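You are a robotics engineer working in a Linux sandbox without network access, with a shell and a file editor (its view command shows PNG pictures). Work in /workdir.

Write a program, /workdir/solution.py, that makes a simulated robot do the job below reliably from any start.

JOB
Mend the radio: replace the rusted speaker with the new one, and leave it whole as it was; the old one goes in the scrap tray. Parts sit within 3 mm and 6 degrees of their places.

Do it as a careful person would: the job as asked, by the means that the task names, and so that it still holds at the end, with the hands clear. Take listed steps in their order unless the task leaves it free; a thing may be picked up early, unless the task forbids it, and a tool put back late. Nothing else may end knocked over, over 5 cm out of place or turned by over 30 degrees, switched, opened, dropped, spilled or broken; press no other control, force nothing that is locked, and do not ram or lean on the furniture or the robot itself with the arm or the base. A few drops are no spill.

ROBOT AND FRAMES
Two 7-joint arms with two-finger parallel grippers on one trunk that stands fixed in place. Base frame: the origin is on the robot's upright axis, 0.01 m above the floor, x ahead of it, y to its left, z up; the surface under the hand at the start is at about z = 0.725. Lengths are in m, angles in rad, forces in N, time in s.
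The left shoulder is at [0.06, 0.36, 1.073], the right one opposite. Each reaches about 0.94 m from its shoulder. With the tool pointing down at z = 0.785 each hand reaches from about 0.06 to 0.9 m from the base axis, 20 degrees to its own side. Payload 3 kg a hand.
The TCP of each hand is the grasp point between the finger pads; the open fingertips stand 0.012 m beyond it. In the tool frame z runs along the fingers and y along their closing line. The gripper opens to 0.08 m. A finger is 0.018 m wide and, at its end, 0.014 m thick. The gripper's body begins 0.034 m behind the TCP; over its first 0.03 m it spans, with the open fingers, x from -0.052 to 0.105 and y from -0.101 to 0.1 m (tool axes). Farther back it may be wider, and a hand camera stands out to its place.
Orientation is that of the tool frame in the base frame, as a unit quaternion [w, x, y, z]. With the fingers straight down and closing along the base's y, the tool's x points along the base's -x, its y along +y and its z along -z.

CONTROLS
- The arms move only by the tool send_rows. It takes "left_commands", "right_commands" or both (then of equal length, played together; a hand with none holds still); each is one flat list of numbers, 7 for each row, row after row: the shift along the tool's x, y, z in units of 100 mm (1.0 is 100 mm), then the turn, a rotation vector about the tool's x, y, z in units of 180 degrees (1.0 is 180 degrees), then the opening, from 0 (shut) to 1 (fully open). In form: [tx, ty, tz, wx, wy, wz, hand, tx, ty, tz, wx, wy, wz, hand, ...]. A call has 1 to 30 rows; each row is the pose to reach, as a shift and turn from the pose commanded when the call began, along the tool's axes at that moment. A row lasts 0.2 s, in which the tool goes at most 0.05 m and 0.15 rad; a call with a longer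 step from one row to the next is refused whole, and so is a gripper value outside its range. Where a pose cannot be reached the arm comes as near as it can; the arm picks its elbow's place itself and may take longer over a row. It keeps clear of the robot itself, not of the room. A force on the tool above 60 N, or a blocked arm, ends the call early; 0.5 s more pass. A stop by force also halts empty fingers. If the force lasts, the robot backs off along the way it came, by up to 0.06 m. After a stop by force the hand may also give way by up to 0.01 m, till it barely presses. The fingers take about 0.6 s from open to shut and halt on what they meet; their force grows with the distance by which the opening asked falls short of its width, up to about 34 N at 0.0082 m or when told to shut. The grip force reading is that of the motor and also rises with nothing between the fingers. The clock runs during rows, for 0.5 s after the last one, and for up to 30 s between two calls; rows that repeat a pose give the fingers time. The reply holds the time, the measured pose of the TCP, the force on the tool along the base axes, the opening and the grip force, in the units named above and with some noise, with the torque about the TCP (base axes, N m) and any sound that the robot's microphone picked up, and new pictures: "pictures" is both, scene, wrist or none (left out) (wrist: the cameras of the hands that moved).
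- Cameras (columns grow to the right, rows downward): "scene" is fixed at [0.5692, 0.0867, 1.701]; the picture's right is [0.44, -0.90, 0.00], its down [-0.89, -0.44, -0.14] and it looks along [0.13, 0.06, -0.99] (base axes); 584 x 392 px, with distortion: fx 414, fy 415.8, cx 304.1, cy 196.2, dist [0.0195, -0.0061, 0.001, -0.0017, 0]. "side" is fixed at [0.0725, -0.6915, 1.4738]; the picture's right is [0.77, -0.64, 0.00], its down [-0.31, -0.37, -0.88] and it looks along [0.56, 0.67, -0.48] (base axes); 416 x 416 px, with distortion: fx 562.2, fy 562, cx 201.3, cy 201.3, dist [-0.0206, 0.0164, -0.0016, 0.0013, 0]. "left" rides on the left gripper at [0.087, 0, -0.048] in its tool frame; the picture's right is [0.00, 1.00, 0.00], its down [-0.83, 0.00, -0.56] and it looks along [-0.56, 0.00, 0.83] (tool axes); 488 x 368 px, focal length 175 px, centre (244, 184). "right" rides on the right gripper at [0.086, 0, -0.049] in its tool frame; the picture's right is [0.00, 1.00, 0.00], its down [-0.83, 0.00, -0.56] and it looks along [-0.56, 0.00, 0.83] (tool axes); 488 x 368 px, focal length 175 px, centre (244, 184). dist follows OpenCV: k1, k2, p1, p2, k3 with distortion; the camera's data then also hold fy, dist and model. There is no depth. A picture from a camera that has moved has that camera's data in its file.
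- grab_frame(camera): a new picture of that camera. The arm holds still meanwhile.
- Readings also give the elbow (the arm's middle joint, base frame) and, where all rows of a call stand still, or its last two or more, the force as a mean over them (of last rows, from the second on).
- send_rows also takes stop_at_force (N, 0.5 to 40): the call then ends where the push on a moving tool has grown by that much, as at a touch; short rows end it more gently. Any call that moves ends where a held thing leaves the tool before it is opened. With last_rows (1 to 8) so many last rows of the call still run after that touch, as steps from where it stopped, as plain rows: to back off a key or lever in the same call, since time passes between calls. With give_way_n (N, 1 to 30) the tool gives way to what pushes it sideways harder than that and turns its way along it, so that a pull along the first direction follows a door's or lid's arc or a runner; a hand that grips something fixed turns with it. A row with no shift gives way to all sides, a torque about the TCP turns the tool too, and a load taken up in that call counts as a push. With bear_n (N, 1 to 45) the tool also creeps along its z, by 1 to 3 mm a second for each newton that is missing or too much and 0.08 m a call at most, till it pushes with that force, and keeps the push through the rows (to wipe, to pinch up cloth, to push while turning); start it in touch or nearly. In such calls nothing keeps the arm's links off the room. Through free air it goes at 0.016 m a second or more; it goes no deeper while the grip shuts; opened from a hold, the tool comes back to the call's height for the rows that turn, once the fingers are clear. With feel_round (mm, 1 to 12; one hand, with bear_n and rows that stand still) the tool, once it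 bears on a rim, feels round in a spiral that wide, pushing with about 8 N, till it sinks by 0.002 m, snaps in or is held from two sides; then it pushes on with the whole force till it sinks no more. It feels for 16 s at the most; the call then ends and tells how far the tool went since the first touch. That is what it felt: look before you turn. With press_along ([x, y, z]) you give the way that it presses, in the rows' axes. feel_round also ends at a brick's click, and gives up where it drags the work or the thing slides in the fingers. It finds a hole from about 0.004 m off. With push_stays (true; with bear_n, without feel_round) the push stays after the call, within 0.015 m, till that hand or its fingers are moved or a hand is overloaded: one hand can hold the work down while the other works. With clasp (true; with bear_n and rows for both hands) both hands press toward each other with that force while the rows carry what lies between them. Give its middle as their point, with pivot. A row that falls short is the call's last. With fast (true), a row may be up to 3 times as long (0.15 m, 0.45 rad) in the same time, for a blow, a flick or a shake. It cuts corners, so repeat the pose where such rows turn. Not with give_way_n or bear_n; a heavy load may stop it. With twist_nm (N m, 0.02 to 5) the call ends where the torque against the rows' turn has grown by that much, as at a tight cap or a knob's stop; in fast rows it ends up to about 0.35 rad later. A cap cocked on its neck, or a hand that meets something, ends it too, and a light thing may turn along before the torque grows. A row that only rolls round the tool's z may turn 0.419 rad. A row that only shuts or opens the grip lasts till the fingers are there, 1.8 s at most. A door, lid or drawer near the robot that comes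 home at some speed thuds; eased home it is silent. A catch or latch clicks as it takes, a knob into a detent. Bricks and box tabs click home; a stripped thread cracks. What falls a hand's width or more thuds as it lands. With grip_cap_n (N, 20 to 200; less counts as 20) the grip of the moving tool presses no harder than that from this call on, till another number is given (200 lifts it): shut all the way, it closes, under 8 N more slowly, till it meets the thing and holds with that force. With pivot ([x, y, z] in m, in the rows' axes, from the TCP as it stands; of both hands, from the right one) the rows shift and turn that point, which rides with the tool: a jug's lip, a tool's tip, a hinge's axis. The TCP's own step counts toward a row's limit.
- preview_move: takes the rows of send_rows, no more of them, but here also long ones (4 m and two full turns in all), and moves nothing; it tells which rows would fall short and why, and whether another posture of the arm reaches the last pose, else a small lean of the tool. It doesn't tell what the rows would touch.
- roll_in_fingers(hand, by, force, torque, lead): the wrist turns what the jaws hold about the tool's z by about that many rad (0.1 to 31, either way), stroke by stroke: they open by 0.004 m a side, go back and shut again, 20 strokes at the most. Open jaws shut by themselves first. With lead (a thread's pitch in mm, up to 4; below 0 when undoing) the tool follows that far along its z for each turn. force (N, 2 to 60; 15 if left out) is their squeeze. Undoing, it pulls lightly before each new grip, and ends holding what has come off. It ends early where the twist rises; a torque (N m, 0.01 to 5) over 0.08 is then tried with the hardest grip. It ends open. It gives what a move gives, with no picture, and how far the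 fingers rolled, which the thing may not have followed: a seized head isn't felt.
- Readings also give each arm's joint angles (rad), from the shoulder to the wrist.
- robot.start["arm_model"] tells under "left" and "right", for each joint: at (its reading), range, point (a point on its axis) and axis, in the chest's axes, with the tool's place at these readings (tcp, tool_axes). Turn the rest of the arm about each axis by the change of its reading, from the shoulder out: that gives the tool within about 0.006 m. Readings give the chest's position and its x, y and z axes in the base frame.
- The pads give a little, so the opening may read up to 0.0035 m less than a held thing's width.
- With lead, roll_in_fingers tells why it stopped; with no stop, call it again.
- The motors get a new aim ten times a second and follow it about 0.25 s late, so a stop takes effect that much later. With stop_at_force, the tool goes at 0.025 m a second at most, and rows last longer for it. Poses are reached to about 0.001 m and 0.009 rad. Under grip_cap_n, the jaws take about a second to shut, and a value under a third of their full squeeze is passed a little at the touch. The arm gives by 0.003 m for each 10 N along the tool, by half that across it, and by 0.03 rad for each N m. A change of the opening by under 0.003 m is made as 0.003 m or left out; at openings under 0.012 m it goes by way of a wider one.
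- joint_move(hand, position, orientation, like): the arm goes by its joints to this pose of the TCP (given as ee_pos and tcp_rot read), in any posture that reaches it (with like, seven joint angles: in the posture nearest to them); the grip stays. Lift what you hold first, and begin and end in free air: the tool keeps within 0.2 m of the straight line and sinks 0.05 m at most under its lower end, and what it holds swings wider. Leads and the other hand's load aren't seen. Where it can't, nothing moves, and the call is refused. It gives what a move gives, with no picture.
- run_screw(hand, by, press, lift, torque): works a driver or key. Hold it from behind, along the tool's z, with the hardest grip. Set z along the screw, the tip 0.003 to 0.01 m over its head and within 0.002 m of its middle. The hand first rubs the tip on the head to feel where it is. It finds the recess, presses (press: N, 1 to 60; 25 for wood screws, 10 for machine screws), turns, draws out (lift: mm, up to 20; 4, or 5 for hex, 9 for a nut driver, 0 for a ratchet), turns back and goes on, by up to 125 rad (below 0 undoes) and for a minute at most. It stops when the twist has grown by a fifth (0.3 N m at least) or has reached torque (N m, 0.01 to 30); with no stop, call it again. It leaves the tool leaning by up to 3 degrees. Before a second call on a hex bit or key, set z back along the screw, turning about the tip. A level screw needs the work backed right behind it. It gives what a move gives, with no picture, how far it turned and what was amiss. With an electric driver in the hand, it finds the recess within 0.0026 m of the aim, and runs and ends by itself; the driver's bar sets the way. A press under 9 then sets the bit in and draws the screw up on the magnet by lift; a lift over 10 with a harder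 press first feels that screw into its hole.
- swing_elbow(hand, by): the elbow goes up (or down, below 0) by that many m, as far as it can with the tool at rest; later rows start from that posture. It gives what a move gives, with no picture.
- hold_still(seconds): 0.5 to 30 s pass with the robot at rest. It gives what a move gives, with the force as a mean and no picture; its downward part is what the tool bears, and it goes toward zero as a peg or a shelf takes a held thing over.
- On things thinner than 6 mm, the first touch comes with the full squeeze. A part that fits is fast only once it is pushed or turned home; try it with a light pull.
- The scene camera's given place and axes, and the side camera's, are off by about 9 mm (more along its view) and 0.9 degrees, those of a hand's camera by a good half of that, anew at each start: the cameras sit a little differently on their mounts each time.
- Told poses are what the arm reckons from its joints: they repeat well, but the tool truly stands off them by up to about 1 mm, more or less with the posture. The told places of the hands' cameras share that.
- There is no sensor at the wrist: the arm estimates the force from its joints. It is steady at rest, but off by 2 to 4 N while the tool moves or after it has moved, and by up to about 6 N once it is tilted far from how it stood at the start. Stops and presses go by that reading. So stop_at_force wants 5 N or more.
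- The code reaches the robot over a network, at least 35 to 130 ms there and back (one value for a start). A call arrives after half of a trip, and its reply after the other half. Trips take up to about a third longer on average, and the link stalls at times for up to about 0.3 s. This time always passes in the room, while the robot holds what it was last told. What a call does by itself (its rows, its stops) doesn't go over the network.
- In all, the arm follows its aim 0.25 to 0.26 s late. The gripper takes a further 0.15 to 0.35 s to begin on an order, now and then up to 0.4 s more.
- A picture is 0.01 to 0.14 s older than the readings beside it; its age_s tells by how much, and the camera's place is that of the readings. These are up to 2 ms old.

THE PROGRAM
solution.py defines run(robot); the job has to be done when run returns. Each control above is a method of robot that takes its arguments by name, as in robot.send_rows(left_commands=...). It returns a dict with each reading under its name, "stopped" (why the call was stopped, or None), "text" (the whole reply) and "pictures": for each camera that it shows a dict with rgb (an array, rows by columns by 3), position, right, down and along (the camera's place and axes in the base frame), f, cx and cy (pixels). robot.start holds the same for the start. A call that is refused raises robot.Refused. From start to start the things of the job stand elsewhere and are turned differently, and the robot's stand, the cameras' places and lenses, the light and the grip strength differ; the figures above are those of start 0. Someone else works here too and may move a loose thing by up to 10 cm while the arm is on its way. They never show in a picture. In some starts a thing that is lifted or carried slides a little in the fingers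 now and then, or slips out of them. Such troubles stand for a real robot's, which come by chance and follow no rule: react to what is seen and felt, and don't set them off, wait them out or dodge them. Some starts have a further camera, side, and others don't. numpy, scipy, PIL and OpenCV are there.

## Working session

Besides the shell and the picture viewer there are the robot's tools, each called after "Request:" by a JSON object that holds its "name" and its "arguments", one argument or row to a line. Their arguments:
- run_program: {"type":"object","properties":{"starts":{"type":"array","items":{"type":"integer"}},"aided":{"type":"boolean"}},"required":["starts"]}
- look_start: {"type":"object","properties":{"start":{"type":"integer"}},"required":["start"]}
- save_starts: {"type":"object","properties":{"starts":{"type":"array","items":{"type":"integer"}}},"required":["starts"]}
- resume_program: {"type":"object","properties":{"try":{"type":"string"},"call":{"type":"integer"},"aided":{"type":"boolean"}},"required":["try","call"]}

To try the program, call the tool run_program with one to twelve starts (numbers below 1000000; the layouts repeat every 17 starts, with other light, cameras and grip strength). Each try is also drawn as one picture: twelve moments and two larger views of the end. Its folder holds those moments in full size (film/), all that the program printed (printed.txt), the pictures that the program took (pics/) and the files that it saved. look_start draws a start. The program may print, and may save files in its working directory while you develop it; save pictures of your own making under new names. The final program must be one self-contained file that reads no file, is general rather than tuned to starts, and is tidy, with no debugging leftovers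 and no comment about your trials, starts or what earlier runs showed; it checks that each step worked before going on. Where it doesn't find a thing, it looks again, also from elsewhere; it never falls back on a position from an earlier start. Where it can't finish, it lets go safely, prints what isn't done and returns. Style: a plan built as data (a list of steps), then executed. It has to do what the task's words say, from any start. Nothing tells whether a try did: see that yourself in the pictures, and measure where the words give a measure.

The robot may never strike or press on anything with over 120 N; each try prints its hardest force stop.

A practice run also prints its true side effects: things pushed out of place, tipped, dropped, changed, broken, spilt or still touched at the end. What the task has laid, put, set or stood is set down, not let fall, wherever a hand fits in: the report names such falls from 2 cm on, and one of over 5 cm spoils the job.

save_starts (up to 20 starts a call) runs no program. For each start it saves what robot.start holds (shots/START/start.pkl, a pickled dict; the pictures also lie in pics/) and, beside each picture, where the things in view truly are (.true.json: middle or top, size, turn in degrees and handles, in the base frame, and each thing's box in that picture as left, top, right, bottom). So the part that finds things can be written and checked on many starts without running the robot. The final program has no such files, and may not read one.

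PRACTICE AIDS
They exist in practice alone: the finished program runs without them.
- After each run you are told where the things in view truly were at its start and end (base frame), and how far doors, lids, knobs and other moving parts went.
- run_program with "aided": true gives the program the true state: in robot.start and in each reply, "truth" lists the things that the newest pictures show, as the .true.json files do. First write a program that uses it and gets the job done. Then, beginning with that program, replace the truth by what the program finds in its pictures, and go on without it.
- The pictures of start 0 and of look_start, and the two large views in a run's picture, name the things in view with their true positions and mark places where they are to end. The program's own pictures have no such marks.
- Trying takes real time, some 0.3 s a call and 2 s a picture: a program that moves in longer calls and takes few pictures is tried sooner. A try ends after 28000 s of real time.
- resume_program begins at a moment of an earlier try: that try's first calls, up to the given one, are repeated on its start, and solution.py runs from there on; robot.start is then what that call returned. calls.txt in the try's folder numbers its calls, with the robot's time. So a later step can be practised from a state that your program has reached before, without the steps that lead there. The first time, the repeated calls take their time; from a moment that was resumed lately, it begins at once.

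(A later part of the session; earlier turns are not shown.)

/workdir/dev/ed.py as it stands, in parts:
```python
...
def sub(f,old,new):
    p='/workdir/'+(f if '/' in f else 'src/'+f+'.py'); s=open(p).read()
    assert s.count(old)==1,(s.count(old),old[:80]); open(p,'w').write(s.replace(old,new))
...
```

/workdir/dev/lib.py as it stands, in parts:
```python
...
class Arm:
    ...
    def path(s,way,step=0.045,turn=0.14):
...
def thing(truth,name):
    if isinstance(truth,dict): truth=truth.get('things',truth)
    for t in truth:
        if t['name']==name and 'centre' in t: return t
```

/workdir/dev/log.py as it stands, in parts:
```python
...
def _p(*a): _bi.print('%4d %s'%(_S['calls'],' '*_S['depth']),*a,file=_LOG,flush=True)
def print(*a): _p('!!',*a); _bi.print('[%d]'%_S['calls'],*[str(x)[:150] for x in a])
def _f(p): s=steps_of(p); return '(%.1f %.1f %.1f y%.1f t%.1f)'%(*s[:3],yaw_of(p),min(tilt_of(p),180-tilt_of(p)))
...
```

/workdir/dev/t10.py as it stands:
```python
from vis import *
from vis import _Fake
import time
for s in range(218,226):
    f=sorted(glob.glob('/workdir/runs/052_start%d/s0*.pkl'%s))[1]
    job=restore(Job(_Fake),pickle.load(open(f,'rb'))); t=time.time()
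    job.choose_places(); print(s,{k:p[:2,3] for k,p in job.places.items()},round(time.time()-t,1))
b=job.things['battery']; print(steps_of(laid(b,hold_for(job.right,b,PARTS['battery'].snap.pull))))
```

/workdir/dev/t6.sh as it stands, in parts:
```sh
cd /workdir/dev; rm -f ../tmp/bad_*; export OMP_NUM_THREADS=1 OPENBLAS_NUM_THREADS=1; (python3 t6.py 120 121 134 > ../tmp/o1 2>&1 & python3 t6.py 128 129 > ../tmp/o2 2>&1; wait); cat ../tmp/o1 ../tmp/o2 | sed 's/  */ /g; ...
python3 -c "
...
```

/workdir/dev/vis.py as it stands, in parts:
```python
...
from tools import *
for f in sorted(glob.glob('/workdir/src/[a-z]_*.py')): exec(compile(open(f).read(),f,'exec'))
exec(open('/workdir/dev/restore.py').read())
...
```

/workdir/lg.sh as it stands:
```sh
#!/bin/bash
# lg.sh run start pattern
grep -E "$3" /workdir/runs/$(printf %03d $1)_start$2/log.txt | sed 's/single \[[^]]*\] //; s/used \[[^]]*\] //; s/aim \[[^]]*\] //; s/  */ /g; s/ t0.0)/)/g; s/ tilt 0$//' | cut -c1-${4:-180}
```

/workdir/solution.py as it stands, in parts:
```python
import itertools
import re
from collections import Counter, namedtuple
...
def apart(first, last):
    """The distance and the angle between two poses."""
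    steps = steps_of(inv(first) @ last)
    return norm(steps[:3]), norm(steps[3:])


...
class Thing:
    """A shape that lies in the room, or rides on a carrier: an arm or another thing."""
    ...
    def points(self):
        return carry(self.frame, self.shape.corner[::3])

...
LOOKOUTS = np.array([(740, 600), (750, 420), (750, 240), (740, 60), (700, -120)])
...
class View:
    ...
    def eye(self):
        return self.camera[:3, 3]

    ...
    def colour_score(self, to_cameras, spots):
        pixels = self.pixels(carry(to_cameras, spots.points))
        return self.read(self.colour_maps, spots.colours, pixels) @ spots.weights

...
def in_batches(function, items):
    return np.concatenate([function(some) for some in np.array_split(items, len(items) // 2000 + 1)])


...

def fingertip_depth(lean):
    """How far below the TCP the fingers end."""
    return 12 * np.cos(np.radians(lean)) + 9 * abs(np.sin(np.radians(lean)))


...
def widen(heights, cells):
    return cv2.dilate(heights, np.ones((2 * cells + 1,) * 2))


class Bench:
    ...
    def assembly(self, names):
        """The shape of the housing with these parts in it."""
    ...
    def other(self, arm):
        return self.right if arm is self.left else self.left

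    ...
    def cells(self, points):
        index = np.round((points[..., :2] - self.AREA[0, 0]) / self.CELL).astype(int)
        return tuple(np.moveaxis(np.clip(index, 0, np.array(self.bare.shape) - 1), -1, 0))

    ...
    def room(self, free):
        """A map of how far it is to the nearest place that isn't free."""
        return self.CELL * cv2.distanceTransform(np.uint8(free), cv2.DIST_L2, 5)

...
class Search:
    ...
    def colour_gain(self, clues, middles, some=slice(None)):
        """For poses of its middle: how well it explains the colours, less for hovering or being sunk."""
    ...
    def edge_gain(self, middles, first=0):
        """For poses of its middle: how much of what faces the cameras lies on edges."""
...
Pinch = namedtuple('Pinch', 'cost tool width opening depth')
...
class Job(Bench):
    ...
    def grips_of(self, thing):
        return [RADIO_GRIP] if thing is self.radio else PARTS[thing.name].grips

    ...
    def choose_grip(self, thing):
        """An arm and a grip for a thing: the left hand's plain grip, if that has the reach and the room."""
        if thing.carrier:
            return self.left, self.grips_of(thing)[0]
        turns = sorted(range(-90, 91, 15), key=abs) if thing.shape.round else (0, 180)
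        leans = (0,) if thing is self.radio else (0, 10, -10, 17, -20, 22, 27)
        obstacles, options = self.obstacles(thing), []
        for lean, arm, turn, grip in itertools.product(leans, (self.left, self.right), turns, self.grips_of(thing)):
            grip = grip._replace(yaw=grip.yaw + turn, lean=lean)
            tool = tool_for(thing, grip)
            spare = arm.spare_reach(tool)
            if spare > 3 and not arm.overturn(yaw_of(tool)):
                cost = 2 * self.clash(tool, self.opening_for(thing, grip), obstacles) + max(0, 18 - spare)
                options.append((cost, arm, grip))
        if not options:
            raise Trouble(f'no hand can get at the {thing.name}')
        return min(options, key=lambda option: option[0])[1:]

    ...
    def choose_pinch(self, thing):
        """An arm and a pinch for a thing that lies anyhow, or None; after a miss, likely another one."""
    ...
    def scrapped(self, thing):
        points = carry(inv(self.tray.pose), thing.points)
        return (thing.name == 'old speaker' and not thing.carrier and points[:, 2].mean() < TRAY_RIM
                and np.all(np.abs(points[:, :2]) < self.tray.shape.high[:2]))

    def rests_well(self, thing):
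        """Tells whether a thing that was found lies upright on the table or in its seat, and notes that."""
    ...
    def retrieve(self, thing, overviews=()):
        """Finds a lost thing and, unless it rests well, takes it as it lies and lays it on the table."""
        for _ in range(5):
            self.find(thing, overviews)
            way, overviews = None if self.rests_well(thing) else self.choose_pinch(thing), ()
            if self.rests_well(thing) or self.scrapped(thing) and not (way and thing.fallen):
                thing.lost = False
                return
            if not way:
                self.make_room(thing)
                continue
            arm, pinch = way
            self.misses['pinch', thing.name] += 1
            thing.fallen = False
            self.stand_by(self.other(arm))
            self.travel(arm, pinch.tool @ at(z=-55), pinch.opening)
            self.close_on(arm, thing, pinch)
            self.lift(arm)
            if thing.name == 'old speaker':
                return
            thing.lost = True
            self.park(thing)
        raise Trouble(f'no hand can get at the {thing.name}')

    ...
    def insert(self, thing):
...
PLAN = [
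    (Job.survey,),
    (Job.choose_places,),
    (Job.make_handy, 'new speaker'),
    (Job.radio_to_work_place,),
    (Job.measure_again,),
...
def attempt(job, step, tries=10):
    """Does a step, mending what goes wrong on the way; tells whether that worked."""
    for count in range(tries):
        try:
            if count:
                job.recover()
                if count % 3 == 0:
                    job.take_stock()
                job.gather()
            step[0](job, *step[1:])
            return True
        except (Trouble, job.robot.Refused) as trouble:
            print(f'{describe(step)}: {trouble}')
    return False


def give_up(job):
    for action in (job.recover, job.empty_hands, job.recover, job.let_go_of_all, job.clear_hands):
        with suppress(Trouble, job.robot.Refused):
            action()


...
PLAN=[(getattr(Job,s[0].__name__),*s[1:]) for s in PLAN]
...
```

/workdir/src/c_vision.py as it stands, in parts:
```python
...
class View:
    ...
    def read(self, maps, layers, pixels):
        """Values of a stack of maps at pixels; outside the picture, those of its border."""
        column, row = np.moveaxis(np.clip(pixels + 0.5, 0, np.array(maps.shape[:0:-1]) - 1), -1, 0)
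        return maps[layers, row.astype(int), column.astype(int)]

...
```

```bash
cd /workdir; cp -r src bak/10; cat dev/ed.py; cat mkdev.sh
cat > tmp/unused.py <<'E'
import ast,re,sys,collections
s=open(sys.argv[1]).read(); t=ast.parse(s)
words=collections.Counter(re.findall(r'\w+',s))
for n in ast.walk(t):
    names=[]
    if isinstance(n,(ast.FunctionDef,ast.ClassDef)): names=[n.name]
    elif isinstance(n,ast.Name) and isinstance(n.ctx,ast.Store): names=[n.id]
    elif isinstance(n,ast.Attribute) and isinstance(n.ctx,ast.Store): names=[n.attr]
    elif isinstance(n,ast.alias): names=[n.asname or n.name]
    for x in names:
        if words[x]<2: print('once',x,getattr(n,'lineno',0))
loads={n.attr for n in ast.walk(t) if isinstance(n,ast.Attribute) and isinstance(n.ctx,ast.Load)}
for n in ast.walk(t):
    if isinstance(n,ast.Attribute) and isinstance(n.ctx,ast.Store) and n.attr not in loads: print('attr never read',n.attr,n.lineno)
    if isinstance(n,ast.FunctionDef):
        L={m.id for m in ast.walk(n) if isinstance(m,ast.Name) and isinstance(m.ctx,ast.Load)}
        S={m.id for m in ast.walk(n) if isinstance(m,ast.Name) and isinstance(m.ctx,ast.Store)}|{a.arg for a in n.args.args+n.args.kwonlyargs}
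        u=S-L-{'_'}
        if u: print('unused in',n.name,u)
E
cat src/[a-z]_*.py > tmp/all.py; python3 tmp/unused.py tmp/all.py; awk 'length>110 {print FILENAME": "FNR": "length": "$0}' src/*.py
```

```text
import re
def sub(f,old,new):
    p='/workdir/'+(f if '/' in f else 'src/'+f+'.py'); s=open(p).read()
    assert s.count(old)==1,(s.count(old),old[:80]); open(p,'w').write(s.replace(old,new))
def fn(f,name,new):
    """replace a whole function or method by new text"""
    p='/workdir/src/'+f+'.py'; L=open(p).read().split('\n')
    idx=[i for i,l in enumerate(L) if re.match(r'\s*def %s\('%name,l)]; assert len(idx)==1,(name,idx)
    i=idx[0]; ind=len(L[i])-len(L[i].lstrip()); j=i+1
    while j<len(L) and (not L[j].strip() or len(L[j])-len(L[j].lstrip())>ind): j+=1
    k=j
    while not L[j-1].strip(): j-=1
    if new.strip(): L[i:j]=new.strip('\n').split('\n')
    else: L[i:k]=[]
    open(p,'w').write('\n'.join(L))
#!/bin/bash
cd /workdir; cat src/[a-z]_*.py dev/log.py "$@" > solution.py; python3 -m py_compile solution.py
once run 2106
unused in read {'self'}
unused in assembly {'self'}
unused in lose {'self'}
unused in measure_lens {'self'}
unused in touch_down {'self'}
unused in close_on {'self'}
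src/e_bench.py: 228: 113:         merit = np.minimum(self.room(self.bare), 80) - 0.1 * norm(self.AREA - LOOKOUTS.mean(0) + (80, 0), axis=2)
src/e_bench.py: 278: 111:         merit = in_batches(lambda some: view.colour_score(inv(view.camera) @ some @ above.frame, spots), poses)
src/e_bench.py: 305: 123:             trials = [Thing(self.assembly(self.snapped), np.eye(4), size, 'radio') for size in np.arange(0.86, 1.15, 0.04)]
src/e_search.py: 88: 116:         sunk, hovering = (self.lowest[cells] - points[..., 2]).max(1), (points[..., 2] - self.highest[cells]).min(1)
src/e_search.py: 107: 111:             gain = self.colour_gain(clues, flat, slice(quarter, None, 4)) + 0.5 * self.edge_gain(flat, quarter)
src/e_spinch.py: 67: 114:             found += [Pinch(total[k], tools[k], width, width + play, depth[k]) for k in np.flatnonzero(depth > 4)]
src/f_job.py: 3: 112: NUDGES = [(0, 0), (0, 0), (1, 0), (-1, 0), (0, 1), (0, -1), (2, 0), (-2, 0), (1, 1), (-1, -1), (1, -1), (-1, 1)]
src/f_job.py: 66: 114:         spots = spots[in_batches(lambda some: room[self.cells(some[:, None] + footprint)].min(1), spots) > margin]
src/f_job.py: 86: 116:         for lean, arm, turn, grip in itertools.product(leans, (self.left, self.right), turns, self.grips_of(thing)):
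src/f_job.py: 318: 114:         return [other for other in things if apart(other.pose, thing.pose)[0] < other.radius + thing.radius + 120]
src/f_job.py: 357: 111:         steps = np.array(list(itertools.product(*[range(-24, 25, 4)] * 2, range(-120, 121, 15), (0, 20, -20))))
src/f_job.py: 374: 111:         """Takes away a part that lies against a thing, or lifts it out on one; failing that, drags it free."""
```

```bash
cd /workdir; cat > tmp/e.py <<'E'
import sys; sys.path.insert(0,'/workdir/dev')
from ed import *
sub('a_geom','import itertools\n','''"""Mends the radio: takes it apart, swaps its speaker and builds it up again.

PLAN, at the end of this file, lists the steps. The things are modelled as blocks and drums, which are
fitted to the pictures of the hand cameras; heights are felt, and snap fits are heard. A step that does not
work out raises Trouble: then whatever was lost is looked for and fetched back, and the step is tried again.

Lengths are in millimetres, angles in degrees and forces in newtons; a pose is a 4 x 4 matrix.
"""
import itertools
''')
sub('e_bench','''        merit = np.minimum(self.room(self.bare), 80) - 0.1 * norm(self.AREA - LOOKOUTS.mean(0) + (80, 0), axis=2)
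''','''        handy = LOOKOUTS.mean(0) - (80, 0)
        merit = np.minimum(self.room(self.bare), 80) - 0.1 * norm(self.AREA - handy, axis=2)
''')
sub('e_bench','''        merit = in_batches(lambda some: view.colour_score(inv(view.camera) @ some @ above.frame, spots), poses)
''','''        merit = in_batches(lambda some: view.colour_score(some, spots), inv(view.camera) @ poses @ above.frame)
''')
sub('e_bench','''            trials = [Thing(self.assembly(self.snapped), np.eye(4), size, 'radio') for size in np.arange(0.86, 1.15, 0.04)]
''','''            trials = [Thing(self.assembly(self.snapped), np.eye(4), size, 'radio')
                      for size in np.arange(0.86, 1.15, 0.04)]
''')
sub('e_search','''        sunk, hovering = (self.lowest[cells] - points[..., 2]).max(1), (points[..., 2] - self.highest[cells]).min(1)
''','''        sunk = (self.lowest[cells] - points[..., 2]).max(1)
        hovering = (points[..., 2] - self.highest[cells]).min(1)
''')
sub('e_search','''            gain = self.colour_gain(clues, flat, slice(quarter, None, 4)) + 0.5 * self.edge_gain(flat, quarter)
            return gain.reshape(middles.shape[:-2])
''','''            colours = self.colour_gain(clues, flat, slice(quarter, None, 4))
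            return (colours + 0.5 * self.edge_gain(flat, quarter)).reshape(middles.shape[:-2])
''')
sub('e_spinch','''            found += [Pinch(total[k], tools[k], width, width + play, depth[k]) for k in np.flatnonzero(depth > 4)]
''','''            found += [Pinch(total[k], tools[k], width, width + play, depth[k])
                      for k in np.flatnonzero(depth > 4)]
''')
sub('f_job','''NUDGES = [(0, 0), (0, 0), (1, 0), (-1, 0), (0, 1), (0, -1), (2, 0), (-2, 0), (1, 1), (-1, -1), (1, -1), (-1, 1)]
''','''# A part that does not go in is offered again with each of these small shifts.
NUDGES = [(0, 0), (0, 0), (1, 0), (-1, 0), (0, 1), (0, -1),
          (2, 0), (-2, 0), (1, 1), (-1, -1), (1, -1), (-1, 1)]
''')
sub('f_job','''        spots = spots[in_batches(lambda some: room[self.cells(some[:, None] + footprint)].min(1), spots) > margin]
        obstacles = widen(obstacles, 1)
''','''        least_room = in_batches(lambda some: room[self.cells(some[:, None] + footprint)].min(1), spots)
        spots, obstacles = spots[least_room > margin], widen(obstacles, 1)
''')
sub('f_job','''        obstacles, options = self.obstacles(thing), []
        for lean, arm, turn, grip in itertools.product(leans, (self.left, self.right), turns, self.grips_of(thing)):
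''','''        obstacles, grips, options = self.obstacles(thing), self.grips_of(thing), []
        for lean, arm, turn, grip in itertools.product(leans, (self.left, self.right), turns, grips):
''')
sub('f_job','''        return [other for other in things if apart(other.pose, thing.pose)[0] < other.radius + thing.radius + 120]
''','''        return [other for other in things
                if apart(other.pose, thing.pose)[0] < other.radius + thing.radius + 120]
''')
sub('f_job','''        steps = np.array(list(itertools.product(*[range(-24, 25, 4)] * 2, range(-120, 121, 15), (0, 20, -20))))
''','''        across = range(-24, 25, 4)
        steps = np.array(list(itertools.product(across, across, range(-120, 121, 15), (0, 20, -20))))
''')
sub('f_job','''"""Takes away a part that lies against a thing, or lifts it out on one; failing that, drags it free."""''',
 '''"""Takes away a part that lies against or under a thing; failing that, drags the thing free."""''')
sub('f_job','''            way, overviews = None if self.rests_well(thing) else self.choose_pinch(thing), ()
            if self.rests_well(thing) or self.scrapped(thing) and not (way and thing.fallen):
''','''            overviews, at_rest = (), self.rests_well(thing)
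            way = None if at_rest else self.choose_pinch(thing)
            if at_rest or self.scrapped(thing) and not (way and thing.fallen):
''')
sub('f_job','''        except (Trouble, job.robot.Refused) as trouble:
''','''        except (*FAULTS, job.robot.Refused) as trouble:
''')
sub('f_job','''        with suppress(Trouble, job.robot.Refused):
''','''        with suppress(*FAULTS, job.robot.Refused):
''')
sub('d_arm','''def fingertip_depth(lean):''','''FAULTS = Trouble, ValueError, IndexError  # the last two come of pictures that make no sense


def fingertip_depth(lean):''')
E
python3 tmp/e.py
cat > mkfinal.sh <<'E'
#!/bin/bash
cd /workdir; cat src/[a-z]_*.py > solution.py; python3 -m py_compile solution.py
E
chmod +x mkfinal.sh; ./mkfinal.sh; awk 'length>110 {print FNR": "length": "$0}' solution.py; grep -n -B3 -A2 '^# ------' solution.py | head -90; ./mkdev.sh; cd dev; time python3 t10.py 2>&1 | tail
```

```text
1054: 111:         merit = in_batches(lambda some: view.colour_score(some, spots), inv(view.camera) @ poses @ above.frame)
18-from scipy.spatial.transform import Rotation
19-
20-
21:# ---------------------------------------------------------------- geometry
22-
23-def motion(steps):
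--
89-    return at(yaw=yaw) @ motion([0, 0, 0, 0, 180 - lean, 0])
90-
91-
92:# ---------------------------------------------------------------- shapes
93-
94-Solid = namedtuple('Solid', 'low high colour bevel round')
--
331-SNAP_FITS = ['chassis', 'battery', 'clip']  # from the inside out
332-
333-
334:# ---------------------------------------------------------------- vision
335-
336-Outline = namedtuple('Outline', 'points tangents weights')
--
623-    return refine(view, collar, others, thing.pose, (0.5, 0.5, 0, 0, 0, 0)).edges < 0.7
624-
625-
626:# ---------------------------------------------------------------- arms
627-
628-PLAIN_POSTURE = [0, 0.2, 0, 2.2, 0, 0.8, 0]
--
773-            self.aim = self.pose
774-
775-
776:# ---------------------------------------------------------------- the bench as seen
777-
778-HEADROOM = 12  # what is carried stays this far above what it passes over
--
1179-
1180-
1181-
1182:# ---------------------------------------------------------------- searching for a thing that lies any way up
1183-
1184-Clue = namedtuple('Clue', 'view rays reach gains known')
--
1343-        by_colours = best.colours > 0.36 and best.edges > (0.2 if self.thing.shape.round else 0.45)
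1344-        return best.pose if by_edges or by_colours else None
1345-
1346:# ---------------------------------------------------------------- gripping a thing that lies any way up
1347-
1348-Pinch = namedtuple('Pinch', 'cost tool width opening depth')
--
1411-            found += [Pinch(total[k], tools[k], width, width + play, depth[k])
1412-                      for k in np.flatnonzero(depth > 4)]
1413-    return sorted(found, key=lambda pinch: pinch.cost)
1414:# ---------------------------------------------------------------- the job
1415-
1416-# A part that does not go in is offered again with each of these small shifts.
218 {'radio': array([660., 128.]), 'battery': array([612., -24.])} 0.3
219 {'radio': array([692.,  88.]), 'battery': array([652., -48.])} 0.2
220 {'radio': array([652., 136.]), 'battery': array([620., -16.])} 0.3
221 {'radio': array([692.,  88.]), 'battery': array([636., -40.])} 0.3
222 {'radio': array([692.,  88.]), 'battery': array([596., -48.])} 0.3
223 {'radio': array([692.,  88.]), 'battery': array([660., -48.])} 0.2
224 {'radio': array([692.,  80.]), 'battery': array([628., -56.])} 0.2
225 {'radio': array([684.,  96.]), 'battery': array([620., -64.])} 0.3
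[-0.   -0.42  6.45 -2.73  0.   -0.  ]
real	0m3.064s
user	0m2.991s
sys	0m0.231s
```

```bash
cd /workdir; cat > tmp/e.py <<'E'
import sys,glob; sys.path.insert(0,'/workdir/dev')
from ed import *
sub('e_bench','''        merit = in_batches(lambda some: view.colour_score(some, spots), inv(view.camera) @ poses @ above.frame)
''','''        frames = inv(view.camera) @ poses @ above.frame
        merit = in_batches(lambda some: view.colour_score(some, spots), frames)
''')
fs=sorted(glob.glob('/workdir/src/[a-z]_*.py'))
for f in fs:
    s=open(f).read().strip('\n')+('\n' if f==fs[-1] else '\n\n\n'); open(f,'w').write(s)
sub('dev/log.py',"def print(*a): _p('!!',*a);","def print(*a): _p('!!',*a); isinstance(_sys.exc_info()[1],(ValueError,IndexError)) and _bi.print(_tb.format_exc()[-900:]);")
E
python3 tmp/e.py; ./mkdev.sh; grep -c '' solution.py
```

```text
2243
```

Request:
{"name": "run_program", "arguments": {
  "starts": [255,256,257,258,259,260,261,262],
  "aided": false
}}

```text
start 255: the program ran to its end; ended at 742 s after 472 calls; force stops 0; side effects: none; picture: runs/058_start255/film.png
truly, at the start (base frame, m): new speaker middle [0.674, 0.047, 0.732], turned -121.0 degrees; radio chassis middle [0.806, 0.1, 0.772], turned -100.0 degrees; flat battery pack middle [0.802, 0.077, 0.774], turned -100.0 degrees; belt clip middle [0.813, 0.133, 0.787], turned -100.0 degrees; scrap tray top [0.748, 0.334, 0.729], turned -100.0 degrees; log book middle [0.546, -0.35, 0.734], turned -96.0 degrees
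truly, at the end (base frame, m): new speaker middle [0.801, 0.073, 0.742], turned -125.0 degrees; radio chassis middle [0.806, 0.101, 0.772], turned -100.0 degrees; flat battery pack middle [0.802, 0.078, 0.774], turned -100.0 degrees; belt clip middle [0.812, 0.133, 0.787], turned -100.0 degrees; rusted speaker middle [0.747, 0.334, 0.735], turned -90.0 degrees; scrap tray top [0.749, 0.335, 0.729], turned -100.0 degrees; yellow t-shirt middle [0.709, -0.511, 0.73], its own corners (two of the hem, then the upper outer ends) [[0.967, -0.276, 0.727], [0.876, -0.765, 0.727], [0.52, -0.85, 0.728], [0.908, -0.246, 0.728]], the middle of its top edge [0.824, -0.622, 0.731], 61% lying open; log book middle [0.546, -0.35, 0.734], turned -96.0 degrees; scrap tray middle [0.749, 0.335, 0.736], turned -100.0 degrees; radio housing middle [0.814, 0.15, 0.761], turned -100.0 degrees
[36] still v16 new speaker False e0.00 c-0.01 
[460] lower_into radio False touch at [-0.11 -0.75 15.11 -2.58 -0.15  0.1 ]
[472] The radio is mended.
calls 472 pics 87 sim 742 real 535

start 256: the program ran to its end; ended at 677 s after 424 calls; force stops 0; side effects: none; picture: runs/058_start256/film.png
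truly, at the start (base frame, m): new speaker middle [0.667, 0.008, 0.735], turned -93.0 degrees; radio chassis middle [0.81, 0.152, 0.775], turned -96.0 degrees; flat battery pack middle [0.808, 0.129, 0.776], turned -96.0 degrees; belt clip middle [0.813, 0.184, 0.79], turned -96.0 degrees; scrap tray top [0.732, 0.38, 0.733], turned -96.0 degrees; scrap tray middle [0.732, 0.38, 0.741], turned -96.0 degrees; log book middle [0.587, -0.319, 0.738], turned -92.0 degrees; radio housing middle [0.814, 0.2, 0.764], turned -96.0 degrees
truly, at the end (base frame, m): new speaker middle [0.808, 0.124, 0.745], turned -95.0 degrees; radio chassis middle [0.811, 0.152, 0.775], turned -96.0 degrees; flat battery pack middle [0.808, 0.13, 0.776], turned -96.0 degrees; belt clip middle [0.814, 0.184, 0.79], turned -96.0 degrees; rusted speaker middle [0.731, 0.379, 0.739], turned -90.0 degrees; scrap tray top [0.732, 0.38, 0.733], turned -96.0 degrees; scrap tray middle [0.732, 0.38, 0.741], turned -96.0 degrees; yellow t-shirt middle [0.763, -0.466, 0.734], its own corners (two of the hem, then the upper outer ends) [[1.001, -0.209, 0.731], [0.951, -0.705, 0.731], [0.603, -0.819, 0.732], [0.94, -0.185, 0.732]], the middle of its top edge [0.888, -0.566, 0.735], 61% lying open; log book middle [0.587, -0.319, 0.738], turned -92.0 degrees; radio housing middle [0.814, 0.201, 0.764], turned -96.0 degrees
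[424] The radio is mended.
calls 424 pics 76 sim 677 real 485

start 257: the program ran to its end; ended at 684 s after 429 calls; force stops 0; side effects: none; picture: runs/058_start257/film.png
truly, at the start (base frame, m): new speaker middle [0.824, -0.044, 0.743], turned -110.0 degrees; radio chassis middle [0.807, 0.122, 0.784], turned -99.0 degrees; flat battery pack middle [0.803, 0.098, 0.786], turned -99.0 degrees; belt clip middle [0.812, 0.156, 0.8], turned -99.0 degrees; scrap tray top [0.742, 0.355, 0.74], turned -99.0 degrees; log book middle [0.558, -0.335, 0.745], turned -95.0 degrees; scrap tray middle [0.742, 0.355, 0.747], turned -99.0 degrees; radio housing middle [0.814, 0.173, 0.773], turned -99.0 degrees
truly, at the end (base frame, m): new speaker middle [0.803, 0.094, 0.753], turned -111.0 degrees; radio chassis middle [0.807, 0.123, 0.784], turned -99.0 degrees; flat battery pack middle [0.803, 0.099, 0.786], turned -99.0 degrees; belt clip middle [0.812, 0.157, 0.8], turned -99.0 degrees; rusted speaker middle [0.745, 0.352, 0.747], turned -90.0 degrees; scrap tray top [0.742, 0.355, 0.74], turned -99.0 degrees; yellow t-shirt middle [0.725, -0.492, 0.741], its own corners (two of the hem, then the upper outer ends) [[0.977, -0.249, 0.738], [0.899, -0.741, 0.738], [0.545, -0.835, 0.739], [0.917, -0.221, 0.739]], the middle of its top edge [0.843, -0.599, 0.742], 61% lying open; log book middle [0.558, -0.335, 0.745], turned -95.0 degrees; scrap tray middle [0.742, 0.355, 0.747], turned -99.0 degrees; radio housing middle [0.814, 0.174, 0.773], turned -99.0 degrees
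[326] still v61 chassis False e0.23 c0.13 
[429] The radio is mended.
calls 429 pics 78 sim 684 real 488

start 258: the program ran to its end; ended at 1036 s after 663 calls; force stops 0; side effects: none; picture: runs/058_start258/film.png
truly, at the start (base frame, m): new speaker middle [0.706, -0.091, 0.734], turned -126.0 degrees; radio chassis middle [0.815, 0.115, 0.776], turned -98.0 degrees; flat battery pack middle [0.811, 0.091, 0.778], turned -98.0 degrees; belt clip middle [0.82, 0.15, 0.793], turned -98.0 degrees; scrap tray top [0.748, 0.347, 0.732], turned -98.0 degrees; log book middle [0.57, -0.344, 0.737], turned -94.0 degrees; scrap tray middle [0.748, 0.347, 0.739], turned -98.0 degrees; radio housing middle [0.821, 0.167, 0.765], turned -98.0 degrees
truly, at the end (base frame, m): new speaker middle [0.812, 0.085, 0.745], turned -128.0 degrees; radio chassis middle [0.816, 0.116, 0.776], turned -98.0 degrees; flat battery pack middle [0.812, 0.091, 0.778], turned -99.0 degrees; belt clip middle [0.82, 0.15, 0.793], turned -99.0 degrees; rusted speaker middle [0.749, 0.345, 0.738], turned -90.0 degrees; scrap tray top [0.748, 0.347, 0.732], turned -98.0 degrees; yellow t-shirt middle [0.739, -0.499, 0.732], its own corners (two of the hem, then the upper outer ends) [[0.989, -0.254, 0.729], [0.916, -0.747, 0.729], [0.563, -0.845, 0.73], [0.928, -0.227, 0.73]], the middle of its top edge [0.859, -0.605, 0.734], 61% lying open; log book middle [0.57, -0.344, 0.737], turned -94.0 degrees; scrap tray middle [0.748, 0.347, 0.739], turned -98.0 degrees; torch middle [0.703, -0.849, 0.771], turned -98.0 degrees; radio housing middle [0.822, 0.168, 0.765], turned -98.0 degrees
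[281] lower_into ring False touch at [ 0.74 -0.24  9.07  0.   -0.    0.04]
[411] put in can: the can does not go in
[519] put in can: the can does not go in
[663] The radio is mended.
calls 663 pics 134 sim 1036 real 747

start 259: the program ran to its end; ended at 737 s after 431 calls; force stops 0; side effects: none; picture: runs/058_start259/film.png
truly, at the start (base frame, m): new speaker middle [0.659, 0.029, 0.749], turned -80.0 degrees; radio chassis middle [0.808, 0.168, 0.793], turned -96.0 degrees; flat battery pack middle [0.805, 0.143, 0.794], turned -96.0 degrees; belt clip middle [0.811, 0.203, 0.809], turned -96.0 degrees; scrap tray top [0.73, 0.397, 0.747], turned -96.0 degrees; scrap tray middle [0.73, 0.397, 0.754], turned -96.0 degrees; log book middle [0.584, -0.302, 0.751], turned -92.0 degrees
truly, at the end (base frame, m): new speaker middle [0.805, 0.138, 0.76], turned -81.0 degrees; radio chassis middle [0.808, 0.168, 0.793], turned -96.0 degrees; flat battery pack middle [0.806, 0.144, 0.794], turned -96.0 degrees; belt clip middle [0.812, 0.204, 0.809], turned -96.0 degrees; rusted speaker middle [0.731, 0.392, 0.753], turned -90.0 degrees; scrap tray top [0.73, 0.397, 0.747], turned -96.0 degrees; scrap tray middle [0.73, 0.397, 0.754], turned -96.0 degrees; yellow t-shirt middle [0.759, -0.45, 0.747], its own corners (two of the hem, then the upper outer ends) [[0.998, -0.194, 0.744], [0.947, -0.689, 0.744], [0.599, -0.802, 0.745], [0.936, -0.169, 0.745]], the middle of its top edge [0.884, -0.55, 0.748], 61% lying open; log book middle [0.584, -0.302, 0.751], turned -92.0 degrees; radio housing middle [0.812, 0.222, 0.78], turned -96.0 degrees
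[431] The radio is mended.
calls 431 pics 75 sim 737 real 524

start 260: the program ran to its end; ended at 781 s after 444 calls; force stops 0; side effects: none; picture: runs/058_start260/film.png
truly, at the start (base frame, m): new speaker middle [0.68, -0.02, 0.74], turned -125.0 degrees; radio chassis middle [0.784, 0.223, 0.783], turned -93.0 degrees; flat battery pack middle [0.783, 0.198, 0.785], turned -93.0 degrees; belt clip middle [0.785, 0.258, 0.799], turned -93.0 degrees; scrap tray top [0.693, 0.447, 0.737], turned -93.0 degrees; log book middle [0.588, -0.259, 0.742], turned -89.0 degrees; scrap tray middle [0.693, 0.447, 0.744], turned -93.0 degrees
truly, at the end (base frame, m): new speaker middle [0.784, 0.193, 0.751], turned -124.0 degrees; radio chassis middle [0.784, 0.223, 0.783], turned -93.0 degrees; flat battery pack middle [0.783, 0.198, 0.785], turned -93.0 degrees; belt clip middle [0.786, 0.259, 0.799], turned -92.0 degrees; rusted speaker middle [0.693, 0.448, 0.744], turned -89.0 degrees; scrap tray top [0.693, 0.447, 0.737], turned -93.0 degrees; scrap tray middle [0.693, 0.447, 0.744], turned -93.0 degrees; yellow t-shirt middle [0.771, -0.396, 0.738], its own corners (two of the hem, then the upper outer ends) [[0.994, -0.127, 0.735], [0.972, -0.624, 0.735], [0.631, -0.758, 0.736], [0.932, -0.106, 0.736]], the middle of its top edge [0.901, -0.49, 0.739], 61% lying open; log book middle [0.588, -0.259, 0.742], turned -89.0 degrees; radio housing middle [0.786, 0.276, 0.771], turned -93.0 degrees; torch middle [0.771, -0.748, 0.777], turned -93.0 degrees; earpiece case middle [0.852, -0.741, 0.745], turned -93.0 degrees
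[40] radio to work place: the load slipped in the left hand
[167] take out chassis: the load slipped in the left hand
[444] The radio is mended.
calls 444 pics 83 sim 781 real 553

start 261: the program ran to its end; ended at 723 s after 417 calls; force stops 0; side effects: none; picture: runs/058_start261/film.png
truly, at the start (base frame, m): new speaker middle [0.673, 0.032, 0.736], turned -96.0 degrees; radio chassis middle [0.81, 0.239, 0.778], turned -91.0 degrees; flat battery pack middle [0.81, 0.215, 0.78], turned -91.0 degrees; belt clip middle [0.811, 0.274, 0.795], turned -91.0 degrees; scrap tray top [0.714, 0.461, 0.734], turned -91.0 degrees; log book middle [0.627, -0.248, 0.739], turned -87.0 degrees; scrap tray middle [0.714, 0.461, 0.74], turned -91.0 degrees
truly, at the end (base frame, m): new speaker middle [0.809, 0.21, 0.747], turned -95.0 degrees; radio chassis middle [0.81, 0.239, 0.778], turned -91.0 degrees; flat battery pack middle [0.81, 0.215, 0.78], turned -92.0 degrees; belt clip middle [0.811, 0.274, 0.795], turned -91.0 degrees; scrap tray top [0.715, 0.46, 0.734], turned -91.0 degrees; scrap tray middle [0.715, 0.46, 0.74], turned -91.0 degrees; yellow t-shirt middle [0.814, -0.38, 0.734], its own corners (two of the hem, then the upper outer ends) [[1.03, -0.105, 0.731], [1.021, -0.603, 0.731], [0.683, -0.745, 0.733], [0.967, -0.086, 0.733]], the middle of its top edge [0.946, -0.47, 0.736], 61% lying open; log book middle [0.627, -0.248, 0.739], turned -87.0 degrees; radio housing middle [0.81, 0.291, 0.767], turned -91.0 degrees; torch middle [0.823, -0.732, 0.776], turned -91.0 degrees; earpiece case middle [0.903, -0.723, 0.742], turned -91.0 degrees
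[417] The radio is mended.
calls 417 pics 75 sim 723 real 512

start 262: the program ran to its end; ended at 816 s after 490 calls; force stops 0; side effects: none; picture: runs/058_start262/film.png
truly, at the start (base frame, m): new speaker middle [0.752, -0.012, 0.747], turned -73.0 degrees; radio chassis middle [0.812, 0.209, 0.792], turned -92.0 degrees; flat battery pack middle [0.811, 0.183, 0.793], turned -92.0 degrees; belt clip middle [0.813, 0.246, 0.809], turned -92.0 degrees; scrap tray top [0.719, 0.432, 0.744], turned -92.0 degrees; scrap tray middle [0.719, 0.432, 0.751], turned -92.0 degrees; log book middle [0.62, -0.275, 0.748], turned -88.0 degrees; radio housing middle [0.812, 0.265, 0.779], turned -92.0 degrees
truly, at the end (base frame, m): new speaker middle [0.811, 0.179, 0.758], turned -75.0 degrees; radio chassis middle [0.812, 0.21, 0.792], turned -92.0 degrees; flat battery pack middle [0.811, 0.184, 0.793], turned -92.0 degrees; belt clip middle [0.813, 0.247, 0.809], turned -92.0 degrees; rusted speaker middle [0.718, 0.43, 0.751], turned -90.0 degrees; scrap tray top [0.719, 0.432, 0.744], turned -92.0 degrees; scrap tray middle [0.719, 0.432, 0.751], turned -92.0 degrees; log book middle [0.62, -0.275, 0.748], turned -88.0 degrees; yellow t-shirt middle [0.806, -0.41, 0.745], its own corners (two of the hem, then the upper outer ends) [[1.026, -0.139, 0.742], [1.009, -0.636, 0.742], [0.669, -0.773, 0.744], [0.963, -0.118, 0.743]], the middle of its top edge [0.936, -0.502, 0.746], 61% lying open; radio housing middle [0.813, 0.265, 0.779], turned -92.0 degrees; torch middle [0.809, -0.761, 0.788], turned -92.0 degrees; earpiece case middle [0.889, -0.754, 0.753], turned -92.0 degrees
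[285] lower_into ring False touch at [ 0.49  0.54  9.5  -0.01 -0.04  0.15]
[291] lower_into ring False touch at [ 0.26 -0.12  8.63  0.09  0.17 -0.15]
[314] put in ring: the ring clings to a finger
[490] The radio is mended.
calls 490 pics 84 sim 816 real 589
```

```bash
cd /workdir; ./lg.sh 58 258 'held|grasp|lower_into|!!|let_go' 170 | awk '$1>=300 && $1<=560' | cut -c1-170 | head -70
```

```text
 301 grasp board left (0, 3, 28.2, 0, 0) dw -1.3 off [ 0.53 0.58 -0.48]
 305 held v55 board wide [-1.4 0.66 0.45] e0.70 c0.81 e0.73 c0.82 
 310 lower_into board True touch at [ 0.33 -0.09 0.02 -0.07 -0.05 0.13]
 310 let_go board (694.0 78.3 744.7 y-8.0) held at [ 0.33 -0.09 0.02 -0.07 -0.05 0.13] push 2.5
 323 grasp can left (0, 2.5, 33.8, 0, 0) dw -0.5 off [-0.18 -0.36 -0.18]
 326 held v59 can wide [ 2.52 -2.31 0.18] SLID e0.71 c0.75 e0.94 c0.83 
 328 let_go can (612.3 80.0 727.8 y-8.3) held at [-0.07 0.02 2.01 0.1 0.3 0.2 ] push 0.3
 340 grasp can left (0, 2.5, 33.8, 0, 0) dw -0.6 off [ 0.19 0.25 -0.08]
 343 held v63 can wide [ 2.66 -1.69 -1.99] SLID e0.82 c0.72 e1.00 c0.80 
 345 let_go can (612.6 79.8 727.8 y-8.3) held at [ 0.03 0.04 2.18 0.1 -0.14 -0.27] push 0.6
 357 grasp can left (0, 2.5, 33.8, 0, 0) dw -0.5 off [ 0.45 0.15 -0.18]
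 360 held v67 can wide [ 0.25 -0.17 -3.35] SLID e0.61 c0.73 e0.92 c0.81 
 362 let_go can (612.1 79.7 727.8 y-8.3) held at [ 0.01 -0.07 0.68 -0.27 -0.03 -0.26] push 1.9
 374 grasp can left (0, 2.5, 33.8, 0, 0) dw -0.5 off [ 0.48 -0.19 -0.18]
 377 held v71 can wide [ 2.09 -2.02 -1.05] SLID e0.67 c0.71 e0.87 c0.77 
 379 let_go can (611.8 79.5 727.8 y-8.3) held at [ 0. -0. 2.25 0.04 -0.01 0.19] push 0.8
 391 grasp can left (0, 2.5, 33.8, 0, 0) dw -0.6 off [-0.19 -0.16 0.12]
 394 held v75 can wide [ 2.39 -1.53 -1.26] SLID e0.67 c0.71 e0.97 c0.81 
 396 let_go can (612.5 79.7 727.8 y-8.3) held at [ 0.03 0. 1.68 0.01 -0.11 -0.04] push 0.8
 408 grasp can left (0, 2.5, 33.8, 0, 0) dw -0.5 off [-0.27 -0.26 0.02]
 411 held v79 can wide [ 1.6 -1.41 -1.97] SLID e0.68 c0.76 e0.99 c0.80 
 411 !! put in can: the can does not go in
 413 let_go can (612.5 79.7 727.8 y-8.3) held at [ 0.03 0.04 1.46 0.18 -0.12 -0.04] push 0.6
 431 grasp can left (0, 2.5, 33.8, 0, 0) dw -0.6 off [ 0.28 -0.05 0.02]
 434 held v86 can wide [ 2.17 -1.31 -1.74] SLID e0.74 c0.74 e0.99 c0.82 
 436 let_go can (612.6 79.6 727.8 y-8.3) held at [ 0.06 0.03 1.65 0.11 -0.24 -0.04] push 1.5
 448 grasp can left (0, 2.5, 33.8, 0, 0) dw -0.6 off [0.14 0.34 0.12]
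 451 held v90 can wide [ 0.11 0.08 -3.51] SLID e0.60 c0.67 e0.81 c0.73 
 453 let_go can (612.5 80.8 727.8 y-8.3) held at [ 0.05 -0. 0.62 -0.01 -0.18 0.08] push 0.1
 465 grasp can left (0, 2.5, 33.8, 0, 0) dw -0.5 off [ 0.65 0.2 -0.18]
 468 held v94 can wide [ 3.2 -2.35 0.21] SLID e0.59 c0.67 e0.92 c0.77 
 470 let_go can (611.6 79.9 727.8 y-8.3) held at [ 0.01 -0. 2.25 0.01 -0.02 0.08] push 0.7
 482 grasp can left (0, 2.5, 33.8, 0, 0) dw -0.6 off [-0.07 -0.15 -0.28]
 485 held v98 can wide [ 2.47 -1.18 -1.95] SLID e0.52 c0.71 e1.00 c0.78 
 487 let_go can (612.8 80.0 727.8 y-8.3) held at [-0.03 -0. 1.86 -0.01 0.14 0.08] push 1.0
 499 grasp can left (0, 2.5, 33.8, 0, 0) dw -0.6 off [0.26 0.16 0.62]
 502 held v102 can wide [ 2.75 -2.16 -0.68] SLID e0.62 c0.69 e0.88 c0.78 
 504 let_go can (611.7 80.4 727.8 y-8.3) held at [ 0.03 0.01 2.07 0.07 -0.11 0.08] push 0.6
 516 grasp can left (0, 2.5, 33.8, 0, 0) dw -0.5 off [ 0.27 -0.02 -0.38]
 519 held v106 can wide [ 2.3 -1.84 -1.08] SLID e0.70 c0.71 e0.90 c0.83 
 519 !! put in can: the can does not go in
 521 let_go can (611.6 79.9 727.8 y-8.3) held at [-0.04 -0. 1.88 -0.08 0.17 -0.38] push 0.6
 539 grasp can left (0, 2.5, 33.8, 0, 0) dw -0.5 off [ 0.14 -0.13 -0.38]
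 542 held v113 can wide [ 2.02 -1.23 -2.34] SLID e0.68 c0.69 e0.99 c0.75 
 544 let_go can (612.4 79.7 727.8 y-8.3) held at [-0.02 -0.02 1.61 -0.06 0.08 0.19] push 0.3
 556 grasp can left (0, 2.5, 33.8, 0, 0) dw -0.6 off [ 0.44 0.24 -0.08]
 559 held v117 can wide [ 1.31 -1.32 -1.37] e0.71 c0.69 e0.97 c0.72 
```

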